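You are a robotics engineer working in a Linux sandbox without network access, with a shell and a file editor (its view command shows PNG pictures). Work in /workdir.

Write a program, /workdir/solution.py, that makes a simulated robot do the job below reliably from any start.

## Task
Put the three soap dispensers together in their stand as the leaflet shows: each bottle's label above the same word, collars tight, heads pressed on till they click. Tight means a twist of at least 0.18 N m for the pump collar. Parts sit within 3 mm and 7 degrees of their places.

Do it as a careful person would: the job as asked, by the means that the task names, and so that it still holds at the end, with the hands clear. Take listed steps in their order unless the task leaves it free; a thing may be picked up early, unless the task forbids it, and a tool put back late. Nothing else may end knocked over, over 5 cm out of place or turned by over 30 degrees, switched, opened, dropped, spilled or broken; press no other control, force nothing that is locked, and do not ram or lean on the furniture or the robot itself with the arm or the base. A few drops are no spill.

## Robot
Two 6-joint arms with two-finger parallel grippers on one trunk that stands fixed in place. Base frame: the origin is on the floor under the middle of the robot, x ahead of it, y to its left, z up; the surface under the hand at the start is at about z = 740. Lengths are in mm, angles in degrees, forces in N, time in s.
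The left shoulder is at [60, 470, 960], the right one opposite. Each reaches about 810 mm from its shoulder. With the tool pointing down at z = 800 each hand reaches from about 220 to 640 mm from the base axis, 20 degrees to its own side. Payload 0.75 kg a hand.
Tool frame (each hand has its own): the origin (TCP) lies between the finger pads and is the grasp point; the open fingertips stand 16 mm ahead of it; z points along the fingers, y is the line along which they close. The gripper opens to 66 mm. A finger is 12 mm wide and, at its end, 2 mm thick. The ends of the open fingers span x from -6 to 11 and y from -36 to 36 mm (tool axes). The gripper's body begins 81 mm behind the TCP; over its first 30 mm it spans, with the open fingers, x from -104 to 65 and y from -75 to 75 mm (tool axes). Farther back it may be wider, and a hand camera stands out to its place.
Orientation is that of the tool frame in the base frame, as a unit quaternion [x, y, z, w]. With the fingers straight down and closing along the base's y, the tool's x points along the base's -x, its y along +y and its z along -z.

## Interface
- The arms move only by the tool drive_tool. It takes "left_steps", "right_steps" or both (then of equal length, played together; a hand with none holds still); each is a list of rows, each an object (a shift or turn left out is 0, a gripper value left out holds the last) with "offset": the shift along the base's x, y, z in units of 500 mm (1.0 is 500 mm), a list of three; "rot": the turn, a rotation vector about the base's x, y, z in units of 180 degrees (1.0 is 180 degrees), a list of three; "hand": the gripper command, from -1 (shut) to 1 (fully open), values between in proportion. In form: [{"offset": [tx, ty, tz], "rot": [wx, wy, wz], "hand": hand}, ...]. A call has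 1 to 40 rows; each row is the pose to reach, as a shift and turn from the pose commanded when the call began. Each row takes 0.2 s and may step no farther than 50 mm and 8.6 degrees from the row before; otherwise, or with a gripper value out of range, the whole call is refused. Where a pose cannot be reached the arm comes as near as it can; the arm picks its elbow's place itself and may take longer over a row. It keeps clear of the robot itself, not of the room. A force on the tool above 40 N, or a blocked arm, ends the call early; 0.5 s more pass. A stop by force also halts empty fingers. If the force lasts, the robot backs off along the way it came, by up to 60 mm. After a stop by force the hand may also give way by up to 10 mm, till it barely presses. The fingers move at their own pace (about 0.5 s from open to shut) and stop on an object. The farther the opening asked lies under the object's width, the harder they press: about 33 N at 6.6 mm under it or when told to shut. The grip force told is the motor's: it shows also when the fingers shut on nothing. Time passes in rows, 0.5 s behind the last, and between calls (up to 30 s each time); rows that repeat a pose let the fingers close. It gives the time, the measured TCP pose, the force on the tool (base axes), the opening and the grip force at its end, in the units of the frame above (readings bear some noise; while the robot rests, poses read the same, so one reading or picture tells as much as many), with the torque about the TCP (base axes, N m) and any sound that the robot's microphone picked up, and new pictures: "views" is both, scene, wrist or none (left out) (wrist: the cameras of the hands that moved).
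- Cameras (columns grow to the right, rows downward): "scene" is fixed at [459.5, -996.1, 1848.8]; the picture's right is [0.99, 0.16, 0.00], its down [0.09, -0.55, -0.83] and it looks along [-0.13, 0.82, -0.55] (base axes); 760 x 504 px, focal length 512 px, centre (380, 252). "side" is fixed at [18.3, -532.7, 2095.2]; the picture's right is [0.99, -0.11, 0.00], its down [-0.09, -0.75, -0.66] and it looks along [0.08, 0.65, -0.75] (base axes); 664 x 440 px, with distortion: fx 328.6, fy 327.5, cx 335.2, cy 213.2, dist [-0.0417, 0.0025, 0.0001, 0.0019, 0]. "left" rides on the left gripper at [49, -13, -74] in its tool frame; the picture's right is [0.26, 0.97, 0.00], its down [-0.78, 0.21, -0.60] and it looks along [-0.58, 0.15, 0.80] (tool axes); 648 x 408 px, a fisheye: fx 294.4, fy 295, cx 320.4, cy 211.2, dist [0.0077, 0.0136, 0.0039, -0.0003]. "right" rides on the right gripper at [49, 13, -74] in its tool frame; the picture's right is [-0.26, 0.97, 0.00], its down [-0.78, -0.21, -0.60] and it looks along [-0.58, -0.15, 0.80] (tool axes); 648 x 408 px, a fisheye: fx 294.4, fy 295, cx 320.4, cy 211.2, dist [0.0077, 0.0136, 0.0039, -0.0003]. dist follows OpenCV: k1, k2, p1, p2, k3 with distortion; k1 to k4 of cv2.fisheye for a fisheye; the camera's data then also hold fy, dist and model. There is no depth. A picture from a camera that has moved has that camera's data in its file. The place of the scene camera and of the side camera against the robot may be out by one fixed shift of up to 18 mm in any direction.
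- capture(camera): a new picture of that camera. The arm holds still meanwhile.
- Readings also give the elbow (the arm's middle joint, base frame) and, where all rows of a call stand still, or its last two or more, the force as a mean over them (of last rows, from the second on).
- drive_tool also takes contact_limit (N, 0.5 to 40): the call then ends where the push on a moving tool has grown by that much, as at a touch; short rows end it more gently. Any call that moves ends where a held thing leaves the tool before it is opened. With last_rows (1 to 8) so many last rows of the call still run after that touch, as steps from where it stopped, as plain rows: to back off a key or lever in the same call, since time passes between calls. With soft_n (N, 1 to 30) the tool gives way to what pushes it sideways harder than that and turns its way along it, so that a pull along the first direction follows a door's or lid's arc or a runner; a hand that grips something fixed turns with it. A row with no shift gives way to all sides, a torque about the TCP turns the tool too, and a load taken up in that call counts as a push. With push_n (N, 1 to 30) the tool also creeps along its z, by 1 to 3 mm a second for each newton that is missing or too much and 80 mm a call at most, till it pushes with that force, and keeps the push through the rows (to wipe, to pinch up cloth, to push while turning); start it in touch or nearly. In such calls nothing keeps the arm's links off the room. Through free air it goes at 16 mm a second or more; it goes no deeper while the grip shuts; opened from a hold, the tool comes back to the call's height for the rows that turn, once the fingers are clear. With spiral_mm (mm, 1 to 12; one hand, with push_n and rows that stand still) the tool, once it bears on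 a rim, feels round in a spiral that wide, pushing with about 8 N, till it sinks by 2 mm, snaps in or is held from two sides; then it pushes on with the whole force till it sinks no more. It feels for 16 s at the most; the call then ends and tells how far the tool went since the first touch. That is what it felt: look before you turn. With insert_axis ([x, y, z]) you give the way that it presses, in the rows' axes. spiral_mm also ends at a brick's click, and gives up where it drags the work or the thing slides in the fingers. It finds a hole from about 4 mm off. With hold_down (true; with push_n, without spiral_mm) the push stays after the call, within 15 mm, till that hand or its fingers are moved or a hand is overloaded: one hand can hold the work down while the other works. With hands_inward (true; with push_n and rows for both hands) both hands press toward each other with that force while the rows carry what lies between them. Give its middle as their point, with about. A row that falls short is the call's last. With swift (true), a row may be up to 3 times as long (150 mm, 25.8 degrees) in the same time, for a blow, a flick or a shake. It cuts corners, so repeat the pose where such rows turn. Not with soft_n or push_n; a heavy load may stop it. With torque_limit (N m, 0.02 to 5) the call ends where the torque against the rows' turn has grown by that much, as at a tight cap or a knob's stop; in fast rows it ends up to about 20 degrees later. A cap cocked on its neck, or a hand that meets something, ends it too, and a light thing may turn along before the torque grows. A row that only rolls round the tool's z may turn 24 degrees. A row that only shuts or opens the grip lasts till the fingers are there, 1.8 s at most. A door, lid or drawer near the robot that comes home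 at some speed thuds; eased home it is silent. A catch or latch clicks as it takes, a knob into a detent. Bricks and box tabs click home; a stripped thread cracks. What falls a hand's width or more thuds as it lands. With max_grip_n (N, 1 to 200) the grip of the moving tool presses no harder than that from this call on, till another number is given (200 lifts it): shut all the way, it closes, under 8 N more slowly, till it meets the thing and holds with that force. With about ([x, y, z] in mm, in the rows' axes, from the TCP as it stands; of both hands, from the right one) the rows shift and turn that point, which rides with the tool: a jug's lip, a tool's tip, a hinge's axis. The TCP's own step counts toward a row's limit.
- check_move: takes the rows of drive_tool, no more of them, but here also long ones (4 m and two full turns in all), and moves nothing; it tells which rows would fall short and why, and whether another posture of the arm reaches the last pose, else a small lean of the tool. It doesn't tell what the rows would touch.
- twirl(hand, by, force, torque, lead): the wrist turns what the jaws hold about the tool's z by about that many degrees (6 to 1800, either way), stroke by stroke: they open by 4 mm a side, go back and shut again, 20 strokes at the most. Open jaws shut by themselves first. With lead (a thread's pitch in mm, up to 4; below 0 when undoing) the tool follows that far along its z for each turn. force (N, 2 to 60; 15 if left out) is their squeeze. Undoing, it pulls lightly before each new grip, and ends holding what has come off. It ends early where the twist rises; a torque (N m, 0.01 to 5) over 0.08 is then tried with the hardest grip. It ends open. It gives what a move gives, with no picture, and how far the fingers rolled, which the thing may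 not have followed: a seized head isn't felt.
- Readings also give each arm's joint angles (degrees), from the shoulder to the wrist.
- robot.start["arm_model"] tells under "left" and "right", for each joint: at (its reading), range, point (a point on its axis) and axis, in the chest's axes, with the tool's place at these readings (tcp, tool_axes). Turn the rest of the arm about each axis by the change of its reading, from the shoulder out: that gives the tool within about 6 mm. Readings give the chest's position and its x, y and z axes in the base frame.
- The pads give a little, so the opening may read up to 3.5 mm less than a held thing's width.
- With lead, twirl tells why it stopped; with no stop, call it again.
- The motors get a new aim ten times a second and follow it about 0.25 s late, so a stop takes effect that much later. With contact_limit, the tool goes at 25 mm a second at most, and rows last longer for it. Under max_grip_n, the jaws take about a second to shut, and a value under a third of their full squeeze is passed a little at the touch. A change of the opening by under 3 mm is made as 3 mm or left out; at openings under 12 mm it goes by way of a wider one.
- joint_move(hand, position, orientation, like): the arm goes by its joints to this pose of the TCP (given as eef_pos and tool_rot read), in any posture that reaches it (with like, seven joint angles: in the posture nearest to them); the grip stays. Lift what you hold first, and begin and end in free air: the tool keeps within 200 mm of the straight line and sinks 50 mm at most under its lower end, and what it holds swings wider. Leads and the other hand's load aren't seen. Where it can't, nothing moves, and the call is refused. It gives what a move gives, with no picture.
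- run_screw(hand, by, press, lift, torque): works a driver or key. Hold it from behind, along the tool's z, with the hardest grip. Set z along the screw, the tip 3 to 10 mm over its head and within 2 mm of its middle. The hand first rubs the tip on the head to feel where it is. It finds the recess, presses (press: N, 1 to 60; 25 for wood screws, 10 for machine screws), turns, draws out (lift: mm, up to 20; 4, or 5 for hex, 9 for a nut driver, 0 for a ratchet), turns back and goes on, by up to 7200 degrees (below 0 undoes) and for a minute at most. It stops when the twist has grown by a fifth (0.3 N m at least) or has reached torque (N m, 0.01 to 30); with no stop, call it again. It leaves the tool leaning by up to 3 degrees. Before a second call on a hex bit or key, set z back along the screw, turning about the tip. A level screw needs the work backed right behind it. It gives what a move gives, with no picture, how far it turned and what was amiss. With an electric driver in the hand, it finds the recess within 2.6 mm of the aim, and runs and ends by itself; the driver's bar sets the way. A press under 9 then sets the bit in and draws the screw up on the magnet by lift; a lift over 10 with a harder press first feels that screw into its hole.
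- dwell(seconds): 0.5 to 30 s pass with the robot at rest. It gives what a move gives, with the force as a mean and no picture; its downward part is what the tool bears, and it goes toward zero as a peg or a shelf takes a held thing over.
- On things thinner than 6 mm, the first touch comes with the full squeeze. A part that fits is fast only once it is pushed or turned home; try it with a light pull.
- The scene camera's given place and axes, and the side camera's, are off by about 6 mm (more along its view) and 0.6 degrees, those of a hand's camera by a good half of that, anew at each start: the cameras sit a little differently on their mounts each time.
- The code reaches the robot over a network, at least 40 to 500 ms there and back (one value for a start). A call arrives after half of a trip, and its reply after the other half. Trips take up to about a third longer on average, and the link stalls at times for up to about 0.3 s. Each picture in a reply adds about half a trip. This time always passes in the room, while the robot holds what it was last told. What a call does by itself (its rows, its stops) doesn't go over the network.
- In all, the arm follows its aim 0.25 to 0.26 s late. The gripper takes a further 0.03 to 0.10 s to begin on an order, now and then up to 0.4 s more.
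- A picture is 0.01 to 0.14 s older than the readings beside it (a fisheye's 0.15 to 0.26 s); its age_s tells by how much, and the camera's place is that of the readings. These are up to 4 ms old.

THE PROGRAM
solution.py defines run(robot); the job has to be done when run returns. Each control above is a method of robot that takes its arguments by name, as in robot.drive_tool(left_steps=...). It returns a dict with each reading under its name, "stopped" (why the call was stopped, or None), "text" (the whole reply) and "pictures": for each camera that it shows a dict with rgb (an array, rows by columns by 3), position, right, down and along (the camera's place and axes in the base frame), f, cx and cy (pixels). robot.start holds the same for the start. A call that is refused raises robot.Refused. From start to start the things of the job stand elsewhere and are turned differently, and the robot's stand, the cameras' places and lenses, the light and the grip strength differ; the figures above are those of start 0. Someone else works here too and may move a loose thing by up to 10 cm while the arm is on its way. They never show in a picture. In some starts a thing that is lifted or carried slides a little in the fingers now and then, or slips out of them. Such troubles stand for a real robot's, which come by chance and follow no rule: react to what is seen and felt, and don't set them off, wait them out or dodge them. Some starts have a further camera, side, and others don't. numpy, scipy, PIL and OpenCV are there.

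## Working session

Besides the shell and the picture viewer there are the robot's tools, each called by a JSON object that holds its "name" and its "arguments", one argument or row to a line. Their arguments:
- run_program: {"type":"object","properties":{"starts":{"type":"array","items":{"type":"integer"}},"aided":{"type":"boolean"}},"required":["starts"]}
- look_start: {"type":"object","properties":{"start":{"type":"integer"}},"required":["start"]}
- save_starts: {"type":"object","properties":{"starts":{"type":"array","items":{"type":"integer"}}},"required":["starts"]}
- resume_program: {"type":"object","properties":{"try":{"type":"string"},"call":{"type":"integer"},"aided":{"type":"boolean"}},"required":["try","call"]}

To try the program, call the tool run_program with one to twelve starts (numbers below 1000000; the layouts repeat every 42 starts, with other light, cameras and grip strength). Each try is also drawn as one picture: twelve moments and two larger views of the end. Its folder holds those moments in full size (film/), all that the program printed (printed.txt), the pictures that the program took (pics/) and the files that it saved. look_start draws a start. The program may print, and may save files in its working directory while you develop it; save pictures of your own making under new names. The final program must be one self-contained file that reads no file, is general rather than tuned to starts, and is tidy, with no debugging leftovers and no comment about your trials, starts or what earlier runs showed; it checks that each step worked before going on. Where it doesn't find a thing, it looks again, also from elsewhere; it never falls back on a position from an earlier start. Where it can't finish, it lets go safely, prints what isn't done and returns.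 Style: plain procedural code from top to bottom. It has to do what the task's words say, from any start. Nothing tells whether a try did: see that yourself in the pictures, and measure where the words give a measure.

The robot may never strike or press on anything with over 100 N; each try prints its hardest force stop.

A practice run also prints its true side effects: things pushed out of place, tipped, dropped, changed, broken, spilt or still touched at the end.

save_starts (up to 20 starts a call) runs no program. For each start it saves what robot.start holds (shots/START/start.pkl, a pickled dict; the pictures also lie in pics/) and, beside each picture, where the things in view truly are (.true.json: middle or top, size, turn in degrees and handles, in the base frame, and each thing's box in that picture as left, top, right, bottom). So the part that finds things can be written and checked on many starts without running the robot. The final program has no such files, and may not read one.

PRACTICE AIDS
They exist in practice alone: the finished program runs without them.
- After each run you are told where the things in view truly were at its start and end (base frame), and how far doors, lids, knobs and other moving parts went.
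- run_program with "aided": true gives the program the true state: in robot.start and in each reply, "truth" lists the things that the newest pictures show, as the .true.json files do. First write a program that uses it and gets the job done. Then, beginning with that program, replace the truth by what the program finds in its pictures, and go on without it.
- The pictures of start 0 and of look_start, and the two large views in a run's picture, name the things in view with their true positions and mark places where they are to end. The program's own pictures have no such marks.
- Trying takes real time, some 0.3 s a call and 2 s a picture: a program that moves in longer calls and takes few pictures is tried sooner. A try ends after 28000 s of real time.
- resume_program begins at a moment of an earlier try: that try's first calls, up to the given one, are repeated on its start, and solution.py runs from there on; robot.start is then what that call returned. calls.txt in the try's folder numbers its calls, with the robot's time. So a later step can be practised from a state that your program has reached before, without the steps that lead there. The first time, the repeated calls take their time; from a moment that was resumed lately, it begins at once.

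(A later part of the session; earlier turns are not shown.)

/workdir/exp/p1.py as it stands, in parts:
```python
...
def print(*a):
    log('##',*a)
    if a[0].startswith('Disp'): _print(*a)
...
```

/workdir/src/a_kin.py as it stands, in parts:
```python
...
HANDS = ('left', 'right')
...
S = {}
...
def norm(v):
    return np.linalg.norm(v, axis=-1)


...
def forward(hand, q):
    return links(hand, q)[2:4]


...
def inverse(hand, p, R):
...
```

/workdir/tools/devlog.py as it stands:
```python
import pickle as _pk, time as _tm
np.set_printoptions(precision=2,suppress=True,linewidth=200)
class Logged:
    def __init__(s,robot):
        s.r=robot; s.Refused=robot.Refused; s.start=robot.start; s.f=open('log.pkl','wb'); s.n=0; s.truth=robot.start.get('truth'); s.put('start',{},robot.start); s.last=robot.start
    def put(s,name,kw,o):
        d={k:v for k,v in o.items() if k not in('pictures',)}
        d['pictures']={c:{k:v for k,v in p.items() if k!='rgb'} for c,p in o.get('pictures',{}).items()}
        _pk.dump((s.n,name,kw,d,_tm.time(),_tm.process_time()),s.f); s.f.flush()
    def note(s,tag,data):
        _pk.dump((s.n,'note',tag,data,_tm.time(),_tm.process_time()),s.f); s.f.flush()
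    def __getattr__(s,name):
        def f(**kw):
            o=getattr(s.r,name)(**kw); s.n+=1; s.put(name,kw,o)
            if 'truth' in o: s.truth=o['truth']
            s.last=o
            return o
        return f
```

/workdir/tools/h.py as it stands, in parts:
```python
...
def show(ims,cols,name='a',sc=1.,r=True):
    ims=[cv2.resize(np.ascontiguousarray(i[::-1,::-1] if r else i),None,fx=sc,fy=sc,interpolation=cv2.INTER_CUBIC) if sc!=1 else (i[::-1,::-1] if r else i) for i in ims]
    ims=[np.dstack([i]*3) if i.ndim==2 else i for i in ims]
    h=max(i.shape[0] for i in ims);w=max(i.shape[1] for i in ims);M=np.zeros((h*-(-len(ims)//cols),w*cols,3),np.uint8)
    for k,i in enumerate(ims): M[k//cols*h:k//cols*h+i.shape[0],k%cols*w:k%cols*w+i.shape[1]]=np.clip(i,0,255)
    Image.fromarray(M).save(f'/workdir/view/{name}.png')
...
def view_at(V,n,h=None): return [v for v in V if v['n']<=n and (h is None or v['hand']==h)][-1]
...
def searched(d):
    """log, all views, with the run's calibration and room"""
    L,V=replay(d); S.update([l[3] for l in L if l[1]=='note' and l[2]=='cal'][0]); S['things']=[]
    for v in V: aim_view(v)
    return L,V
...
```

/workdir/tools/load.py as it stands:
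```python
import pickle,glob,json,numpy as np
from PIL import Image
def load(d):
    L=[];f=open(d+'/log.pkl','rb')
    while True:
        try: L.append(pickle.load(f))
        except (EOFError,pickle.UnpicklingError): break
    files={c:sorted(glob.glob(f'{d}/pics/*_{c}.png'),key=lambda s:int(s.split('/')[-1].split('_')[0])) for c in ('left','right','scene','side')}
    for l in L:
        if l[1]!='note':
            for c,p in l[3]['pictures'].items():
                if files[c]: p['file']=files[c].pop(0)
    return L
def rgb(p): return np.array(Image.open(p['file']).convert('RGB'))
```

```bash
cd /workdir; cp -r src src_old7; cat tools/sub.py; cat tools/h.py | head -60; grep -n lengthwise src/*.py tools/mock.py exp/dev.py | cut -c1-120
```

```text
def sub(f,a,b):
    s=open('/workdir/src/'+f).read(); assert s.count(a)==1,(f,a,s.count(a)); open('/workdir/src/'+f,'w').write(s.replace(a,b))
import sys,pickle,json,time,os,glob
os.environ['OPENBLAS_NUM_THREADS']='1'
for _f in sorted(glob.glob('/workdir/src/*.py')): exec(compile(open(_f).read(),_f,'exec'))
exec(open('/workdir/tools/load.py').read())
np.set_printoptions(precision=2,suppress=True,linewidth=200)
def reset():
    S.clear(); S.update({k:{} for k in ('q','aim','mount','view')},snaps=0,held=dict.fromkeys(HANDS),failed=[])
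    for k,n in (('offset',6),('slack',6),('shift',3),('lean',3)): S[k]={h:np.zeros(n) for h in HANDS}
def replay(d,upto=10**9,frm=0):
    reset(); V=[]; L=load(d)
    for l in L:
        if l[1]=='note' or l[0]>upto: continue
        o=l[3]
        if 'left_eef_pos' not in o: continue
        for c,p in o['pictures'].items():
            if c in HANDS: p['rgb']=rgb(p)
        take(o)
        for h in HANDS:
            if h in o['pictures']: v=S['view'][h]; v['n']=l[0]; v['file']=o['pictures'][h]['file']; V.append(v)
    return L,V
def truths(L):
    T={}
    for l in L:
        if l[1]!='note':
            for t in l[3].get('truth') or []: T.setdefault((t['name'],tuple(t['centre'])),t)
    return list(T.values())
def show(ims,cols,name='a',sc=1.,r=True):
    ims=[cv2.resize(np.ascontiguousarray(i[::-1,::-1] if r else i),None,fx=sc,fy=sc,interpolation=cv2.INTER_CUBIC) if sc!=1 else (i[::-1,::-1] if r else i) for i in ims]
    ims=[np.dstack([i]*3) if i.ndim==2 else i for i in ims]
    h=max(i.shape[0] for i in ims);w=max(i.shape[1] for i in ims);M=np.zeros((h*-(-len(ims)//cols),w*cols,3),np.uint8)
    for k,i in enumerate(ims): M[k//cols*h:k//cols*h+i.shape[0],k%cols*w:k%cols*w+i.shape[1]]=np.clip(i,0,255)
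    Image.fromarray(M).save(f'/workdir/view/{name}.png')
def calibrated(d,upto=10**9,nsurvey=10):
    L,V=replay(d,upto); f=d+'/cal.pkl'
    if os.path.exists(f): S.update(pickle.load(open(f,'rb')))
    else:
        Vs=[v for v in V if v['n']<=nsurvey]; calibrate(Vs,matched_rays(Vs)); pickle.dump({k:S[k] for k in ('offset','shift','lean')},open(f,'wb'))
    for v in V: aim_view(v)
    return L,V
def rectify(v,c,half,px,up=UP):
    """virtual pinhole looking at c, with world-up up; half-width in mm at c"""
    w=unit(c-v['eye']); r=unit(np.cross(w,up)) if abs(w@up)<.97 else unit(np.cross(w,v['axes'][:,1])); dn=np.cross(w,r); s=np.linspace(-half,half,px)
    return cv2.remap(v['rgb'],*project(v,c+s[None,:,None]*r+s[:,None,None]*dn).astype(np.float32).transpose(2,0,1),cv2.INTER_CUBIC)
KIND={'seal':'seal','collar':'collar','spring':'spring','head':'head','soap':'pump','bottle':'bottle','stand':'stand'}
def from_truth(t):
    k=[v for n,v in KIND.items() if n in t['name']][0]; p=np.array(t['centre'],float); p[2]=t['foot_top_z'][0] if k!='pump' else t['foot_top_z'][1]-29
    yaw=(t['yaw'] or 0)+(-90 if k in('stand','bottle','head') else 0)
    return new_thing(k,p,rot_z(yaw))
def overlay(v,things,c,half,px,covers=()):
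    im=rectify(v,c,half,px); w=unit(c-v['eye']); r=unit(np.cross(w,UP)) if abs(w@UP)<.97 else unit(np.cross(w,v['axes'][:,1])); dn=np.cross(w,r)
    for t in things:
        P=seen_outline(t,v,covers)[0]-v['eye']; P=P/(P@w)[:,None]*norm(c-v['eye']); uv=(np.stack([P@r,P@dn],1)/half+1)/2*(px-1)
        for u in uv.round().astype(int):
            if 0<=u[0]<px and 0<=u[1]<px: im[u[1],u[0]]=(0,255,255)
    return im
def logged(d):
    L,V=replay(d); S.update([l[3] for l in L if l[1]=='note' and l[2]=='cal'][0])
    for v in V: aim_view(v)
    return L,V
def view_at(V,n,h=None): return [v for v in V if v['n']<=n and (h is None or v['hand']==h)][-1]
src/d_shapes.py:43:                pivot=10 * UP if kind == 'pump' else middle, lengthwise=False, **more)
src/f_plan.py:25:    return np.array([11.7 * thing['lengthwise'], 0, GRIPS[thing['kind']][1]])
src/f_plan.py:29:    return 49.4 if thing['lengthwise'] else GRIPS[thing['kind']][0]
src/f_plan.py:112:        thing = dict(thing, lengthwise=kind == 'head' and yaws[0] in LENGTHWISE_YAWS)
src/f_plan.py:114:        slant = abs((yaws[0] + 90) % 180 - 90) * (kind == 'head' and not thing['lengthwise'])
src/f_plan.py:125:                best = {'cost': end[0], 'hand': hand, 'grip': grip, 'lengthwise': thing['lengthwise'],
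src/i_handle.py:33:    thing['lengthwise'], R = plan['lengthwise'], thing['R'] @ plan['grip']
tools/mock.py:62:                        for u in W: u['lengthwise']=u['kind']=='head' and abs(u['R'][:,0]@R[:,1])>.93
```

```bash
cd /workdir; grep -n "RELAY\|FIT\|carry\|trim\|##\|PUT" runs/020_start1092/dev.txt | head -60 | cut -c1-170
```

```text
25:14 94s RELAY bottleo [430.6 268.  746.5] yaw 94 tilt 0 ('T', [432, 260], -178.0, 0, [752.0, 859.0]) s0.60 left cost 1 grip -90/0 to [498. 403. 747.] lean 0 cpu 35
29:19 127s     carry 749 [ 0.2 -0.1 -0.5]
31:21 131s RELAY collar [314.2 163.2 747.4] yaw 28 tilt 0 ('T', [325, 326], -8.0, 0, [752.0, 770.0]) s0.64 left cost 0 grip -75/0 to [390. 570. 747.] lean 0 cpu 35
33:22 136s ## Trying again, as the collar is no longer where it was.
38:26 155s RELAY head [354.6  98.8 747. ] yaw -1 tilt 0 ('T', [425, 129], -161.0, 0, [752.0, 773.0]) s0.68 left cost 1 grip -20/0 to [403. 528. 747.] lean 0 cpu 37
42:31 177s     carry 749 [-1.2 -0.7 -0.6]
44:33 181s RELAY spring [408.7  38.  748.3] yaw 19 tilt 0 ('T', [405, 31], -5.0, 0, [752.0, 768.0]) s0.46 left cost 3 grip -75/0 to [471. 598. 747.] lean 0 cpu 38
48:38 202s     carry 749 [-0.2 -0.1 -0.3]
50:40 205s RELAY head [429.7 125.7 745.5] yaw 110 tilt 0 ('T', [425, 129], -161.0, 0, [752.0, 773.0]) s0.67 left cost 3 grip -160/0 to [552. 598. 747.] lean 0 cpu 39
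54:45 225s     carry 749 [-3.7 -1.1 -2.4]
56:47 229s RELAY spring [294.4  98.  748.3] yaw 0 tilt 0 ('T', [293, 94], -61.0, 0, [752.0, 768.0]) s0.48 left cost 1 grip -75/0 to [376. 598. 747.] lean 0 cpu 39
60:52 251s     carry 749 [0.7 0.  1.3]
62:54 254s RELAY collar [388.5 166.  747.4] yaw 4 tilt 0 ('T', [325, 326], -8.0, 0, [752.0, 770.0]) s0.59 left cost 5 grip -75/0 to [566. 487. 747.] lean 0 cpu 40
68:59 274s     carry 749 [-0.7 -0.2 -1.6]
87:76 323s RELAY bottleg [576.2 671.3 757.9] yaw 51 tilt 91 ('T', [601, 712], -17.0, 90, [740.0, 790.0]) s0.56 left cost 124 grip -180/-105 to [560. 241. 787.] lean 100 c
93:81 347s     carry 790 [ 0.5 -0.6 -0.6]
105:88 378s RELAY bottleg [561.8 239.2 770.2] yaw 48 tilt 90 ('T', [515, 253], 63.0, 90, [752.0, 802.0]) s0.57 left cost 129 grip -0/-68 to [512. 263. 747.] lean 0 cpu 57
111:93 404s     carry 749 [ 0.2  0.6 -0.6]
116:95 407s FIT bottleo [498.7 404.2 746.6] yaw 90 tilt 0 ('T', [503, 394], 179.0, 0, [752.0, 859.0]) s0.62 pocket 2 left cost 69 grip -90/-35 cpu 57
121:100 427s     carry 797 [ 0.4  1.  -2.7]
122:105 434s     carry 785 [1.9 0.3 0.2]
123:106 436s     carry 761 [ 0.1  0.4 -0.4]
129:108 440s FIT bottleg [513.9 263.7 745.9] yaw -119 tilt 0 ('T', [515, 253], -31.0, 0, [752.0, 859.0]) s0.57 pocket 1 left cost 19 grip 90/12 cpu 58
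132:112 456s    trim left [ -2.6   1.  -12.6] 8
135:113 458s     carry 798 [ 3.9 -2.7 11.6]
136:114 460s     carry 786 [ 2.8 -2.4 11.8]
137:115 462s     carry 786 [ 2.7 -1.9 10.6]
139:117 465s     carry 786 [ 3.5 -0.3  7. ]
140:118 466s     carry 786 [ 3.4 -0.2  6.7]
142:120 469s     carry 786 [2.5 0.  7.2]
143:121 471s     carry 786 [ 1.4 -0.8  7.1]
145:123 474s     carry 786 [2.9 0.1 7.6]
146:124 475s     carry 786 [ 3.7 -2.2  9.8]
148:130 483s     carry 786 [2.2 2.1 0.3]
149:131 486s     carry 762 [ 1.4 -3.1 14.2]
150:132 487s     carry 786 [3.2 0.5 0.9]
152:133 489s ## Trying again, as the bottle does not go onto its seat.
153:133 489s PUT BACK left
154:135 495s    trim left [ 2.3  0.3 12.9] 1
155:136 499s     carry 747 [ 1.5  0.  -0.6]
159:138 502s FIT bottleg [515.4 264.3 745.8] yaw -119 tilt 0 ('T', [517, 254], -30.0, 0, [752.0, 859.0]) s0.54 pocket 1 left cost 31 grip -0/-12 cpu 60
164:143 520s     carry 797 [ 0.8  0.4 -1.3]
165:148 526s     carry 785 [ 0.6  0.9 -0.9]
166:149 529s     carry 761 [ 0.1 -0.3 -1.8]
171:151 533s FIT bottleb [609.  363.5 745.5] yaw 108 tilt 0 ('T', [611, 353], -168.0, 0, [752.0, 859.0]) s0.54 pocket 0 left cost 10 grip 180/0 cpu 61
176:161 557s     carry 795 [1.5 0.4 0.5]
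177:162 559s     carry 783 [0.2 0.6 0.8]
178:163 562s     carry 759 [ 0.2 -0.4  0.4]
197:166 570s ## Dispenser 1: done
198:166 570s ## Dispenser 2: done
199:166 570s ## Dispenser 3: done
```

```bash
cd /workdir; cat tools/calls.py; python tools/calls.py runs/020_start1092 127 137; python tools/calls.py runs/020_start1092 157 166; sed -n 60,200p tools/h.py
```

```text
exec(open('/workdir/tools/h.py').read())
L=[l for l in load(sys.argv[1]) if l[1]!='note']; a,b=int(sys.argv[2]),int(sys.argv[3]); cmd={}
for l in L:
    o=l[3]
    for h in HANDS:
        p,R=np.array(o[h+'_eef_pos']),Rotation.from_quat(o[h+'_tool_rot']).as_matrix(); rows=l[2].get(h+'_steps')
        if l[0]==0: cmd[h]=p,R
        if rows:
            cmd[h]=(p,R) if o['stopped'] else (cmd[h][0]+500*np.array(rows[-1]['offset']),rot(180*np.array(rows[-1]['rot']))@cmd[h][1])
            if a<=l[0]<=b:
                q,qc=inverse(h,p,R),inverse(h,*cmd[h])
                print(l[0],h[0],len(rows),p,'c-m',(cmd[h][0]-p).round(1),rotvec(cmd[h][1]@R.T).round(1),'q',None if q is None else q.round(),'F',np.round(o[h+'_ft_force']),o[h+'_opening'],[x[:70] for x in o['text'].splitlines() if not x.startswith(('left_','right_','clock','chest','left joints','right joints','stops so far','head pan'))] or '')
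print('real %.0f s'%(L[-1][4]-L[0][4]))
127 l 2 [319.3 -54.7 883.5] c-m [ 1.3 -1.8  6. ] [-0.3 -1.2 -0.1] q [ 61.  42.  61.   8.  63. -28.] F [ 3. -8.  2.] 48.8 
128 l 2 [319.  -53.9 881.5] c-m [ 0.9 -2.6  7.1] [-0.5 -1.1  0. ] q [ 61.  42.  62.   8.  63. -28.] F [ 5. -8.  2.] 48.8 
129 l 2 [318.9 -53.8 881.3] c-m [ 1.5 -2.4  7.1] [-0.6 -1.3 -0. ] q [ 61.  42.  62.   8.  63. -28.] F [ 4. -8.  1.] 48.8 
130 l 2 [319.6 -52.6 880.7] c-m [-0.6 -2.   7.1] [-0.2 -1.1 -0. ] q [ 61.  42.  62.   7.  63. -28.] F [ 3. -6.  1.] 48.8 
131 l 9 [318.7 -56.4 870.7] c-m [ 2.  -1.2 -3.3] [-0.  -0.8  0.1] q [ 62.  42.  63.   8.  61. -29.] F [-3.  5.  6.] 48.8 
132 l 2 [321.  -54.2 881.3] c-m [ 3.  -3.6 14.2] [-1.3 -1.7  0.2] q [ 61.  42.  60.   8.  64. -29.] F [-4.  7. -4.] 48.8 
133 l 3 [321.1 -54.3 881.7] c-m [ 3.  -3.  14.9] [-1.1 -1.6  0.5] q [ 61.  42.  60.   8.  64. -29.] F [ 0. -2. -4.] 48.8 
134 l 2 [321.3 -54.2 882.2] c-m [ 3.1 -3.1 14.8] [-1.1 -1.5  0.6] q [ 61.  42.  60.   8.  64. -29.] F [ 2. -2. -2.] 48.8 
135 l 21 [517.2 252.8 895.9] c-m [ 2.7 -0.5 -2.8] [ 0.6 -0.5  0.4] q [25. 24. 89.  1. 51. -3.] F [ 1. -1.  4.] 48.8 
136 l 14 [516.7 252.7 839.3] c-m [ 1.5 -0.9 -2.3] [ 0.4 -0.1  0.3] q [25. 30. 92.  2. 43. -3.] F [ 2. -1.  4.] 48.8 
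137 l 2 [516.5 252.5 838.9] c-m [ 2.1 -0.5 -1.8] [ 0.6 -0.4  0.2] q [25. 30. 92.  2. 43. -3.] F [-2.  1.  3.] 59.1 
real 1061 s
157 l 2 [612.  348.8 837.3] c-m [2.4 1.4 2. ] [ 0.7 -1.4  0.4] q [ 12.  50.  53.   2.  75. -65.] F [ 4. -1.  3.] 66.0 
158 l 2 [611.7 349.  836.6] c-m [3.  1.8 3. ] [ 0.8 -1.5  0.3] q [ 12.  50.  53.   2.  75. -65.] F [ 6. -2.  1.] 66.0 
159 l 2 [611.6 349.1 836.4] c-m [3.6 0.4 4.1] [ 0.6 -1.7  0.1] q [ 12.  50.  53.   2.  75. -65.] F [-4.  0.  0.] 48.8 
160 l 23 [344.3  33.  889.5] c-m [ 4.1 -1.2 -2.4] [-0.   0.3  0.3] q [56. 36. 68.  2. 74. 56.] F [-0. -1.  3.] 48.8 
161 l 5 [321.9  35.  887.2] c-m [ 1.  -3.3 12.7] [-1.3 -0.6 -0.4] q [58. 34. 73.  2. 72. 60.] F [  8. -12.  -3.] 48.8 
162 l 3 [320.9  35.1 875.4] c-m [ 0.6 -2.3 -2.7] [ 0.1  0.3 -0.2] q [58. 35. 74.  2. 70. 60.] F [ 2. -1.  3.] 48.8 
163 l 9 [321.3  33.6 851. ] c-m [ 1.1 -0.7 -2.4] [0.  0.1 0.1] q [59. 37. 75.  2. 67. 60.] F [ 4. -4.  6.] 48.8 
164 l 3 [321.3  34.  851.4] c-m [ 2.1 -2.7  1.6] [-0.2  0.2 -0.1] q [59. 37. 75.  1. 68. 60.] F [-5.  7.  1.] 59.1 
165 l 5 [322.2  33.  891.4] c-m [ 2.5 -3.9 15.4] [-1.5 -0.6 -0.3] q [59. 34. 72.  1. 73. 60.] F [ 2. -2. -6.] 66.0 
166 l 19 [ 280.5  461.5 1012.4] c-m [-3.7  0.2 -3.6] [0.6 0.1 0.1] q [  0. -27. 125.   2.  80.  10.] F [8. 0. 2.] 66.0 
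real 1061 s
def view_at(V,n,h=None): return [v for v in V if v['n']<=n and (h is None or v['hand']==h)][-1]
def survey_of(d):
    """calibrated survey views and the start's truth"""
    r=int(os.path.basename(d)[:3])
    if r==8: L,V=calibrated(d,12,12); n=12
    elif r==9: L,V=calibrated(d,10,12); n=10
    else:
        n=[l[0] for l in load(d) if l[1]=='note' and l[2]=='cal'][0]; L,V=replay(d,n); S.update([l[3] for l in L if l[1]=='note' and l[2]=='cal'][0])
        for v in V: aim_view(v)
    T=[]
    for t in truths([l for l in L if l[0]<=n]):
        if not any(u['name']==t['name'] and norm(np.subtract(u['centre'],t['centre']))<6 for u in T): T.append(t)
    return V,T
def all_runs():
    D={}
    for d in sorted(glob.glob('/workdir/runs/0*')):
        if 8<=int(os.path.basename(d)[:3])<=14: D.setdefault(int(d.split('start')[1])%42,[]).append(d)
    return D
def rebuilt(t): return dict(new_thing(t['kind'],t['p'],t['R']),**t) if 'kind' in t else t
def searched(d):
    """log, all views, with the run's calibration and room"""
    L,V=replay(d); S.update([l[3] for l in L if l[1]=='note' and l[2]=='cal'][0]); S['things']=[]
    for v in V: aim_view(v)
    return L,V
def true_near(L,n,p,r=30):
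    for l in L[::-1]:
        if l[1]!='note' and l[0]<=n:
            c=[t for t in l[3].get('truth') or [] if norm(np.subtract(t['centre'],p)[:2])<r and 'leaflet' not in t['name'] and 'board' not in t['name']]
            if c: return min(c,key=lambda t:norm(np.subtract(t['centre'],p)[:2]))
def scene_at(d,n):
    """state of a run at its last search up to call n"""
    reset(); L=load(d); sc=[l[3] for l in L if l[1]=='note' and l[2] in('scene','end') and l[0]<=n][-1]
    S.update(sc); S['things']=[rebuilt(t) for t in sc['things']]; S.update(failed=[],empty=[],troubles=0)
    st=of_kind('stand')[0]; S['stacks']=[sorted([t for t in S['things'] if t['kind'] in STEPS and norm((t['p']-on_thing(st,[0,k*PITCH,0]))[:2])<9],key=lambda t:STEPS.index(t['kind'])) for k in(-1,0,1)]
    return L
def why(t,tilts=None):
    others=standing_things([t]); c=on_thing(t,contact_on_thing(t))
    for h in HANDS:
        for tilt in tilts or TILTS+STEEP_TILTS*is_tilted(t):
            best=None
            for yaw in GRIP_YAWS.get(t['kind'],SPINS):
                R=t['R']@tool_frame(yaw,tilt); r=raised(t,c,R); q=joints_for(h,c+r*UP,R,contact_on_tool(t),2); q2=joints_for(h,c+r*UP+45*approach(t,R),R,contact_on_tool(t),2)
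                if q is None or q2 is None: continue
                a,b=clearance(h,q,wide_gap(t),others); a2,b2=clearance(h,q2,66,others); k=min(b,b2,8)-r
                if best is None or k>best[0]: best=k,'%s tilt %d yaw %d raised %.1f ground %.1f beside %.1f %.1f q3 %.0f q5 %.0f'%(h[0],tilt,yaw,r,a,b,b2,q[2],q[4])
            if best: print('   ',best[1])
```

```bash
cd /workdir; python tools/calls.py runs/020_start1092 107 126; sed -n 129,136p runs/020_start1092/dev.txt | cut -c1-200
```

```text
107 l 2 [ 321.4 -137.7  851.4] c-m [ 1.  -1.7  1.4] [-1.3  0.1 -0.4] q [ 62.  50.  58.  26.  41. 139.] F [-3.  6.  2.] 59.1 
108 l 5 [ 321.4 -137.8  890.6] c-m [ 1.2 -4.5 25.2] [-3.3 -0.6 -0.4] q [ 62.  47.  56.  24.  46. 142.] F [ 4. -8. -5.] 66.0 
109 l 25 [517.  253.9 882.5] c-m [ 0.8 -0.9 -2.8] [ 0.8 -0.1  0.4] q [24. 26. 89.  4. 52. -6.] F [ 2. -0.  4.] 66.0 
110 l 7 [516.8 252.7 838.2] c-m [ 1.1 -1.1 -3.4] [ 0.8 -0.   0.2] q [24. 30. 91.  4. 45. -6.] F [ 1. -1.  4.] 66.0 
111 l 2 [516.6 252.7 837.8] c-m [ 1.7 -1.2 -2.2] [ 0.7 -0.2  0.4] q [24. 30. 91.  4. 45. -6.] F [-1.  1.  4.] 48.8 
112 l 23 [314.8 -81.1 878.7] c-m [ 2.3 -2.8 11.4] [-0.9 -1.2  0.3] q [ 63.  51.  45.   8.  73. -28.] F [  4. -10.   0.] 48.8 
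113 l 5 [320.5 -57.1 904. ] c-m [ 2.6 -1.9 18.3] [-1.7 -1.6  0.4] q [ 61.  41.  58.   8.  66. -29.] F [  8. -17.  -1.] 48.8 
114 l 5 [319.8 -56.8 892.2] c-m [ 0.4 -1.9 -0.9] [ 0.1 -0.8  0.3] q [ 61.  42.  60.   8.  64. -29.] F [ 1. -1.  4.] 48.8 
115 l 3 [319.7 -56.6 890.9] c-m [ 1.1 -1.8  0.4] [-0.  -0.9  0.3] q [ 61.  42.  60.   8.  64. -29.] F [-2.  4.  2.] 48.8 
116 l 3 [319.4 -56.3 891.4] c-m [ 3.1 -2.9 10.6] [-0.9 -1.5  0.5] q [ 61.  42.  60.   8.  65. -29.] F [ 0. -0. -1.] 48.8 
117 l 3 [319.8 -55.3 887.4] c-m [-0.2 -2.8  3.9] [-0.4 -1.2  0.2] q [ 61.  42.  60.   8.  64. -29.] F [ 4. -4.  2.] 48.8 
118 l 2 [319.7 -55.2 887.1] c-m [-0.1 -2.9  4.2] [-0.4 -1.3 -0.1] q [ 61.  42.  61.   8.  64. -29.] F [ 3. -4.  2.] 48.8 
119 l 3 [318.9 -54.3 887.7] c-m [ 3.8 -3.4 10.4] [-0.9 -1.5  0.5] q [ 61.  42.  61.   8.  64. -29.] F [ 0. -3. -0.] 48.8 
120 l 2 [320.8 -54.8 887.7] c-m [ 1.7 -4.2  5.3] [-0.6 -1.2  0. ] q [ 61.  42.  61.   8.  64. -29.] F [-1.  4.  1.] 48.8 
121 l 2 [320.  -55.4 887.6] c-m [ 1.4 -2.9  4. ] [-0.3 -1.1 -0.1] q [ 61.  42.  61.   8.  64. -29.] F [ 0. -1.  2.] 48.8 
122 l 3 [319.8 -54.6 887.9] c-m [ 3.  -3.7 11. ] [-1.2 -1.5  0.6] q [ 61.  42.  60.   8.  64. -29.] F [-5. 10. -3.] 48.8 
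123 l 2 [320.3 -55.7 888.2] c-m [ 0.4 -3.5  3.3] [-0.2 -1.2  0.1] q [ 61.  42.  60.   8.  64. -29.] F [-1.  4.  1.] 48.8 
124 l 2 [320.6 -57.6 890.4] c-m [ 1.3 -3.9  4.6] [-0.5 -1.2  0.3] q [ 61.  42.  60.   8.  64. -29.] F [-1.  1.  1.] 48.8 
125 l 3 [320.3 -57.3 890.4] c-m [ 3.5 -3.  11.4] [-0.9 -1.5  0.4] q [ 61.  42.  60.   8.  64. -29.] F [ 3. -3. -1.] 48.8 
126 l 3 [319.2 -54.5 883.8] c-m [ 1.6 -2.4  7.6] [-0.5 -1.3  0.2] q [ 61.  42.  61.   8.  64. -28.] F [ 1. -4. -1.] 48.8 
real 1061 s
108 440s FIT bottleg [513.9 263.7 745.9] yaw -119 tilt 0 ('T', [515, 253], -31.0, 0, [752.0, 859.0]) s0.57 pocket 1 left cost 19 grip 90/12 cpu 58
109 446s     pick bottle d [ 0.  -0.1 -0.5] [ 0.   0.  -0.1] s0.54/190 ('T', [515, 253], -31.0, 0, [752.0, 859.0])
111 451s     grip 48.8 True
112 456s    trim left [ -2.6   1.  -12.6] 8
112 456s     look_at_load bottle d [-0.6  0.8 -0. ] [ 0.8  0.6 -0.6] s0.61/173 ('T', [317, -76], -91.0, 2, [789.0, 897.0])
112 456s     look_at_seat stand d [0.  0.1 1.2] [0. 0. 0.] s0.54/40 ('T', [321, -53], -90.0, 0, [752.0, 786.0])
113 458s     carry 798 [ 3.9 -2.7 11.6]
114 460s     carry 786 [ 2.8 -2.4 11.8]
```

```bash
cd /workdir; cat > /tmp/tr.py <<'E'
exec(open('/workdir/tools/h.py').read())
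A=[]
for d in sorted(glob.glob('/workdir/runs/0[12][790]_*')):
    if int(os.path.basename(d)[:3])<17: continue
    T=[(l[0],)+tuple(l[3]) for l in load(d) if l[1]=='note' and l[2]=='trim']
    for h in HANDS:
        U=[t for t in T if t[1]==h]
        for i,t in enumerate(U):
            A.append((t[4],*t[2]))
            if norm(t[2])>9 and t[4]>0: print(d[-13:],t[0],h[0],t[2].round(0),t[4],'then',[(int(round(u[2][2]))) for u in U[i+1:i+6]],'before',[(int(round(u[2][2]))) for u in U[max(0,i-3):i]])
A=np.array(A); print(len(A))
for k in range(9):
    B=A[A[:,0]==k,1:]; print(k,len(B),B.mean(0).round(1),B.std(0).round(1))
E
python /tmp/tr.py | tail -50
```

```text
017_start1066 240 r [ -1.  -0. -12.] 8 then [13, 0, 0, -2, 0] before [4, -1, -2]
017_start1066 241 r [ 1.  0. 13.] 1 then [0, 0, -2, 0, 0] before [-1, -2, -12]
017_start1073 73 l [ -2.   2. -12.] 8 then [11, 1, -1, 0, 1] before [-1, -2, 2]
017_start1073 102 l [ 2. -1. 11.] 1 then [1, -1, 0, 1, 0] before [-2, 2, -12]
017_start1088 577 r [-2. -1. -9.] 8 then [1, 1, 3, -1, 6] before [2, -1, -5]
017_start1088 618 r [ 1.  0. -9.] 8 then [1, 0, 2, 2, 2] before [1, 0, 1]
020_start1092 112 l [ -3.   1. -13.] 8 then [13, 0, -5, 2, 1] before [1, -2, 0]
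020_start1092 135 l [ 2.  0. 13.] 1 then [0, -5, 2, 1, 2] before [-2, 0, -13]
020_start1102 112 l [ -4.  -1. -21.] 8 then [8, 18, -2, 0, -6] before [-1, 0, -1]
020_start1102 114 l [5. 2. 8.] 1 then [18, -2, 0, -6, 2] before [0, -1, -21]
020_start1102 118 l [ 1.  1. 18.] 2 then [-2, 0, -6, 2, 2] before [-1, -21, 8]
020_start1110 112 l [-3. -0. -8.] 8 then [2, 1, 3, 2, 2] before [0, -2, 2]
020_start1128 186 r [2. 4. 9.] 1 then [6, 2, -4] before [-1, 0, -6]
2745
0 86 [-0.2 -0.1 -2.3] [1.  1.1 1.8]
1 93 [0.2 0.  0.2] [1.2 1.2 3.1]
2 84 [-0.1 -0.1  0.4] [1.1 1.  2.9]
3 82 [-0.1  0.1 -0.2] [0.9 0.9 1.5]
4 77 [-0.2  0.   0.2] [0.8 0.8 1.1]
5 77 [-0.1  0.2  0.2] [1.1 0.9 0.8]
6 75 [-0.2  0.1  0.1] [0.8 0.9 1.3]
7 75 [ 0.8 -0.2 -0.1] [1.  0.9 0.9]
8 2096 [-0.1  0.  -0.1] [1.1 1.  1.6]
```

```bash
cd /workdir; grep -n "RELAY rack\|force\|left the tool\|  !" runs/020_start{1093,1116,1128,1120,1110,1109}/dev.txt | cut -c1-230 | sed 's/runs.020_start//' | head -50
```

```text
1093/dev.txt:141:120 424s RELAY rack [ 550.4 -107.9  752.8] yaw 0 tilt 0 None s0.59 right cost 140 grip 90/55 to [423. 151. 753.] lean 0 cpu 69
1093/dev.txt:169:147 513s RELAY rack [423.3 152.1 753.5] yaw -0 tilt 0 None s0.49 right cost 140 grip 90/55 to [ 550. -108.  753.] lean 0 cpu 73
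1093/dev.txt:172:152 524s   ! ['stopped in row 5 (right hand): the force on the tool passed its limit at 40 N (the readings are from after the stop); the commanded pose is now the me']
1093/dev.txt:173:152 524s ## While clearing the hands, a move ended early: stopped in row 5 (right hand): the force on the tool passed its limit at 40 N (the readings are from after the stop); the commanded pose is n
1093/dev.txt:175:154 527s   ! ['stopped in row 5 (right hand): the force on the tool passed its limit at 40 N (the readings are from after the stop); the commanded pose is now the me']
1093/dev.txt:176:154 527s ## While clearing the hands, a move ended early: stopped in row 5 (right hand): the force on the tool passed its limit at 40 N (the readings are from after the stop); the commanded pose is n
1116/dev.txt:111:102 358s   ! ['stopped in row 5 (left hand): the held thing left the tool; the commanded pose is now the measured one']
1116/dev.txt:112:102 358s ## Trying again, as a move ended early: stopped in row 5 (left hand): the held thing left the tool; the commanded pose is now the measured one.
1116/dev.txt:169:143 471s RELAY rack [541.6 -31.  747.9] yaw -0 tilt 0 None s0.53 left cost 127 grip -90/55 to [542.  64. 748.] lean 0 cpu 93
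1116/dev.txt:172:147 498s   ! ['stopped in row 5 (left hand): the force on the tool passed its limit at 40 N (the readings are from after the stop); the commanded pose is now the mea']
1116/dev.txt:173:147 498s ## Trying again, as a move ended early: stopped in row 5 (left hand): the force on the tool passed its limit at 40 N (the readings are from after the stop); the commanded pose is now the mea
1116/dev.txt:175:149 501s   ! ['stopped in row 5 (left hand): the force on the tool passed its limit at 40 N (the readings are from after the stop); the commanded pose is now the mea']
1116/dev.txt:176:149 501s ## Trying again, as a move ended early: stopped in row 5 (left hand): the force on the tool passed its limit at 40 N (the readings are from after the stop); the commanded pose is now the mea
1116/dev.txt:216:177 689s RELAY rack [538.9  65.1 747. ] yaw -1 tilt 0 None s0.60 left cost 229 grip -90/55 to [542. -31. 748.] lean 0 cpu 268
1128/dev.txt:168:139 535s RELAY rack [ 549.1 -224.5  750.6] yaw 1 tilt 0 None s0.57 right cost 87 grip -90/-24 to [422.  62. 751.] lean 0 cpu 77
1128/dev.txt:200:176 668s RELAY rack [421.3  60.9 751.5] yaw 1 tilt 0 None s0.51 right cost 86 grip 90/24 to [ 549. -225.  751.] lean 0 cpu 84
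1128/dev.txt:203:182 682s   ! ['stopped in row 6 (right hand): the held thing left the tool; the commanded pose is now the measured one']
1128/dev.txt:204:182 682s ## While clearing the hands, a move ended early: stopped in row 6 (right hand): the held thing left the tool; the commanded pose is now the measured one.
1128/dev.txt:213:189 703s RELAY rack [424.8  57.4 752.4] yaw 1 tilt 0 None s0.55 right cost 85 grip 90/24 to [ 549. -225.  751.] lean 0 cpu 86
1128/dev.txt:216:194 724s   ! ['stopped in row 6 (right hand): the held thing left the tool; the commanded pose is now the measured one']
1128/dev.txt:217:194 724s ## While clearing the hands, a move ended early: stopped in row 6 (right hand): the held thing left the tool; the commanded pose is now the measured one.
1120/dev.txt:165:141 450s RELAY rack [ 557.  -205.2  748.6] yaw 1 tilt 0 None s0.54 right cost 111 grip -90/-45 to [455.  81. 749.] lean 0 cpu 97
1120/dev.txt:232:195 863s RELAY rack [454.1  80.6 749.5] yaw 1 tilt 0 None s0.49 right cost 111 grip -90/-45 to [ 557. -205.  749.] lean 0 cpu 366
1109/dev.txt:205:163 630s RELAY rack [ 512.4 -329.9  751.8] yaw 2 tilt 0 None s0.56 right cost 28 grip 90/0 to [436. -98. 752.] lean 0 cpu 127
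1109/dev.txt:245:191 839s RELAY rack [435.2 -98.6 751.8] yaw 2 tilt 0 None s0.50 right cost 28 grip 90/0 to [ 512. -330.  752.] lean 0 cpu 241
```

```bash
cd /workdir; python tools/calls.py runs/020_start1093 123 126;python tools/calls.py runs/020_start1093 150 157; python tools/calls.py runs/020_start1116 145 151;  python tools/calls.py runs/020_start1128 179 184; sed -n 200,222p runs/020_start1128/dev.txt | cut -c1-160; ls runs/020_start1128/pics | tail -22 | tr '\n' ' '
```

```text
123 r 2 [ 548.1 -114.3  835.4] c-m [4.1 3.9 3.8] [ 0.2 -1.8 -0.9] q [  21.   51.   69.   65.   58. -106.] F [-10.  -4.   3.] 35.5 
124 r 19 [420.2 141.9 872.5] c-m [1.6 2.6 4.4] [ 0.7 -1.2 -1.1] q [ 51.  59.  44.  51.  43. -67.] F [1. 1. 3.] 35.5 
125 r 10 [421.7 142.1 834.4] c-m [ 2.9  0.8 -1.4] [ 0.2 -1.  -1.2] q [ 51.  63.  46.  57.  39. -74.] F [-2. -3.  6.] 35.5 
126 r 3 [421.7 141.  830.6] c-m [3.3 2.7 5.4] [ 0.3 -1.  -1. ] q [ 51.  63.  47.  57.  39. -75.] F [6. 6. 1.] 40.7 
real 1016 s
150 r 2 [421.6 143.3 834.5] c-m [3.7 2.3 3.1] [ 0.8 -1.1 -1.2] q [ 51.  63.  45.  55.  40. -73.] F [-3. -4.  4.] 50.0 
151 r 3 [422.4 142.9 834.4] c-m [2.6 2.1 2.7] [ 0.2 -1.  -1.1] q [ 51.  63.  45.  55.  40. -73.] F [0. 0. 3.] 35.5 
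152 r 19 [418.3 136.6 846.9] c-m [0. 0. 0.] [0. 0. 0.] q [ 51.  62.  43.  49.  44. -64.] F [3. 5. 1.] 35.5 ['stopped in row 5 (right hand): the force on the tool passed its limit ']
153 r 2 [418.1 136.6 846.4] c-m [0.2 0.  0.5] [ 0.  -0.2  0.1] q [ 51.  62.  43.  49.  44. -64.] F [4. 4. 1.] 35.5 
154 r 19 [413.2 130.6 858.3] c-m [0. 0. 0.] [0. 0. 0.] q [ 51.  61.  41.  44.  49. -56.] F [4. 4. 0.] 35.5 ['stopped in row 5 (right hand): the force on the tool passed its limit ']
155 r 2 [413.2 130.7 857.6] c-m [ 0.  -0.1  0.7] [-0.1 -0.1  0. ] q [ 51.  61.  41.  44.  49. -56.] F [5. 6. 0.] 35.5 
156 r 19 [ 547.  -118.9  870.2] c-m [ 0.2 -1.1 -6.1] [-0.5 -0.1  0.3] q [  21.   46.   71.   63.   59. -101.] F [-2. -1.  2.] 35.5 
157 r 9 [ 546.9 -115.9  836.7] c-m [ 2.8  1.7 -1.8] [-0.3 -0.7  0.4] q [  21.   50.   71.   66.   58. -106.] F [-15.  -7.   3.] 35.5 
real 1016 s
145 l 6 [532.9 -30.4 825.7] c-m [ 3.  -2.4  0.6] [ 0.  -0.9 -0.3] q [ 36.  66.  40.  53.  54. -82.] F [-11.   9.   3.] 49.6 
146 l 3 [533.6 -30.7 826.1] c-m [ 1.7 -1.8  1.4] [ 0.3 -0.4 -0.2] q [ 36.  66.  39.  53.  54. -82.] F [-14.   9.   3.] 35.8 
147 l 14 [533.1 -26.5 854. ] c-m [0. 0. 0.] [0. 0. 0.] q [ 36.  65.  35.  48.  59. -74.] F [ 3. -4.  1.] 35.8 ['stopped in row 5 (left hand): the force on the tool passed its limit a']
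148 l 2 [533.1 -26.6 851.6] c-m [0.  0.1 2.4] [-0.  -0.2 -0.1] q [ 36.  65.  35.  48.  59. -74.] F [ 5. -4.  1.] 35.8 
149 l 14 [527.8 -21.8 869.1] c-m [0. 0. 0.] [0. 0. 0.] q [ 36.  64.  32.  45.  64. -66.] F [10. -6. -2.] 35.8 ['stopped in row 5 (left hand): the force on the tool passed its limit a']
150 l 2 [527.6 -21.8 868.7] c-m [0.2 0.  0.4] [-0.  -0.2 -0. ] q [ 36.  64.  32.  45.  64. -66.] F [ 8. -6. -1.] 35.8 
151 l 13 [531.4  66.4 866. ] c-m [-0.3  2.  -9.7] [0.8 0.  0.2] q [ 27.  49.  65.  58.  57. -96.] F [ 3. -1.  1.] 35.8 
real 1566 s
179 r 2 [436.2  63.3 858.4] c-m [0.5 1.2 2.6] [ 0.2 -1.4 -0.3] q [ 49.  55.  45.  25.  60. -47.] F [-14. -14.   1.] 50.4 
180 r 2 [435.   61.5 852.2] c-m [0.3 1.2 2.7] [ 0.3 -1.5 -0.2] q [ 49.  55.  45.  24.  59. -47.] F [5. 6. 2.] 50.4 
181 r 2 [434.8  61.5 852.1] c-m [0.9 1.2 3.4] [ 0.2 -1.5 -0.5] q [ 49.  55.  45.  25.  59. -47.] F [2. 2. 4.] 35.8 
182 r 21 [429.2  46.6 983.8] c-m [0. 0. 0.] [0. 0. 0.] q [ 48.  50.  31.  23.  79. -42.] F [14. 14.  3.] 0.0 ['stopped in row 6 (right hand): the held thing left the tool; the comma']
183 r 2 [429.1  46.6 983.8] c-m [0.1 0.  0. ] [0. 0. 0.] q [ 48.  50.  31.  23.  79. -42.] F [14. 14.  4.] 0.0 
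184 r 2 [428.9  46.6 994.9] c-m [  0.3   0.  -11.1] [-0.5  0.4 -0.1] q [ 47.  50.  29.  23.  80. -41.] F [-15. -15.  -4.] 40.0 
real 1282 s
176 668s RELAY rack [421.3  60.9 751.5] yaw 1 tilt 0 None s0.51 right cost 86 grip 90/24 to [ 549. -225.  751.] lean 0 cpu 84
177 673s     pick rack d [-0.1 -0.4  0.2] [ 0. -0.  0.] s0.61/112 
181 680s     grip 35.8 True
182 682s   ! ['stopped in row 6 (right hand): the held thing left the tool; the commanded pose is now the measured one']
182 682s ## While clearing the hands, a move ended early: stopped in row 6 (right hand): the held thing left the tool; the commanded pose is now the measured on
182 682s PUT BACK right
185 687s    trim right [-2.6 -3.4 -6.3] 0
185 687s ## While clearing the hands, the rack has left the hand.
185 687s LOOK AGAIN [array([ 549.12, -224.5 ,  750.65]), array([421.02,  45.18, 925.03])]
186 690s    trim right [1.8 3.9 8.8] 1
187 694s    trim right [1.7 0.8 5.8] 2
189 703s looked [421.02  45.18 750.39] [('right', 287), ('left', 269), ('left', 271)]
189 703s searched 20 cpu 86
189 703s RELAY rack [424.8  57.4 752.4] yaw 1 tilt 0 None s0.55 right cost 85 grip 90/24 to [ 549. -225.  751.] lean 0 cpu 86
191 717s     pick rack d [-1.5 -0.2  0.3] [0.  0.  1.2] s0.56/110 
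193 722s     grip 35.8 True
194 724s   ! ['stopped in row 6 (right hand): the held thing left the tool; the commanded pose is now the measured one']
194 724s ## While clearing the hands, a move ended early: stopped in row 6 (right hand): the held thing left the tool; the commanded pose is now the measured on
194 724s PUT BACK right
197 729s ## While clearing the hands, the rack has left the hand.
197 729s ## Dispenser 1: done
197 729s ## Dispenser 2: done
197 729s ## Dispenser 3: done
214_right.json 214_right.png 217_right.json 217_right.png 218_right.json 218_right.png 223_right.json 223_right.png 227_right.json 227_right.png 228_right.json 228_right.png 230_left.json 230_left.png 231_left.json 231_left.png 233_right.json 233_right.png 237_right.json 237_right.png 240_right.json 240_right.png 
```

```bash
cd /workdir; cat > /tmp/a.py <<'E'
exec(open('/workdir/tools/h.py').read())
d='/workdir/runs/020_start1128'
L,V=searched(d); print(S['offset'],S['board']['p'])
for l in L:
    if l[1]!='note' and l[0] in (141,142,143,144,177,178,179,180,181,191,192,193):
        o=l[3]; h='right'; q=inverse(h,np.array(o[h+'_eef_pos']),Rotation.from_quat(o[h+'_tool_rot']).as_matrix()); p,R=forward(h,q+S['offset'][h]); print(l[0],np.array(o[h+'_eef_pos']),p,(p+R@[2.5,0,9]),o[h+'_opening'])
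show([view_at(V,n,'right')['rgb'] for n in (177,185)],2)
E
python /tmp/a.py; ls runs/020_start1128/film
```

```text
{'left': array([ 1.24,  0.43, -0.31, -2.46,  0.54, -0.89]), 'right': array([ 2.4 ,  1.04, -0.9 , -7.13,  2.52,  0.88])} [443.62  64.14 750.39]
141 [ 562.4 -233.1  895.4] [ 548.91 -232.18  879.8 ] [ 548.78 -226.27  872.57] 66.0
142 [ 562.5 -232.4  850.1] [ 547.28 -230.22  835.03] [ 547.11 -224.3   827.81] 50.1
143 [ 562.6 -232.6  849.7] [ 547.36 -230.39  834.63] [ 547.19 -224.47  827.42] 35.8
144 [429.   59.3 890.8] [417.49  56.08 874.64] [417.26  61.93 867.36] 35.8
177 [429.8  63.1 899. ] [418.54  60.   882.7 ] [418.46  61.33 873.45] 65.5
178 [433.9  60.7 848.4] [420.46  57.86 832.39] [420.36  59.18 823.14] 50.4
179 [436.2  63.3 858.4] [423.01  60.61 842.22] [422.99  62.02 832.98] 50.4
180 [435.   61.5 852.2] [421.78  58.67 836.18] [421.71  59.98 826.94] 50.4
181 [434.8  61.5 852.1] [421.52  58.67 836.03] [421.44  60.   826.79] 35.8
191 [435.4  61.5 902.4] [424.02  58.72 886.04] [424.05  60.15 876.81] 66.0
192 [436.3  58.3 855.1] [422.79  55.7  838.97] [422.78  57.11 829.74] 50.1
193 [437.2  58.7 853.8] [423.54  56.2  837.65] [423.55  57.65 828.42] 35.8
00_0s.png
01_28s.png
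02_54s.png
03_107s.png
04_147s.png
05_192s.png
06_242s.png
07_306s.png
08_387s.png
09_492s.png
10_615s.png
11_729s.png
```

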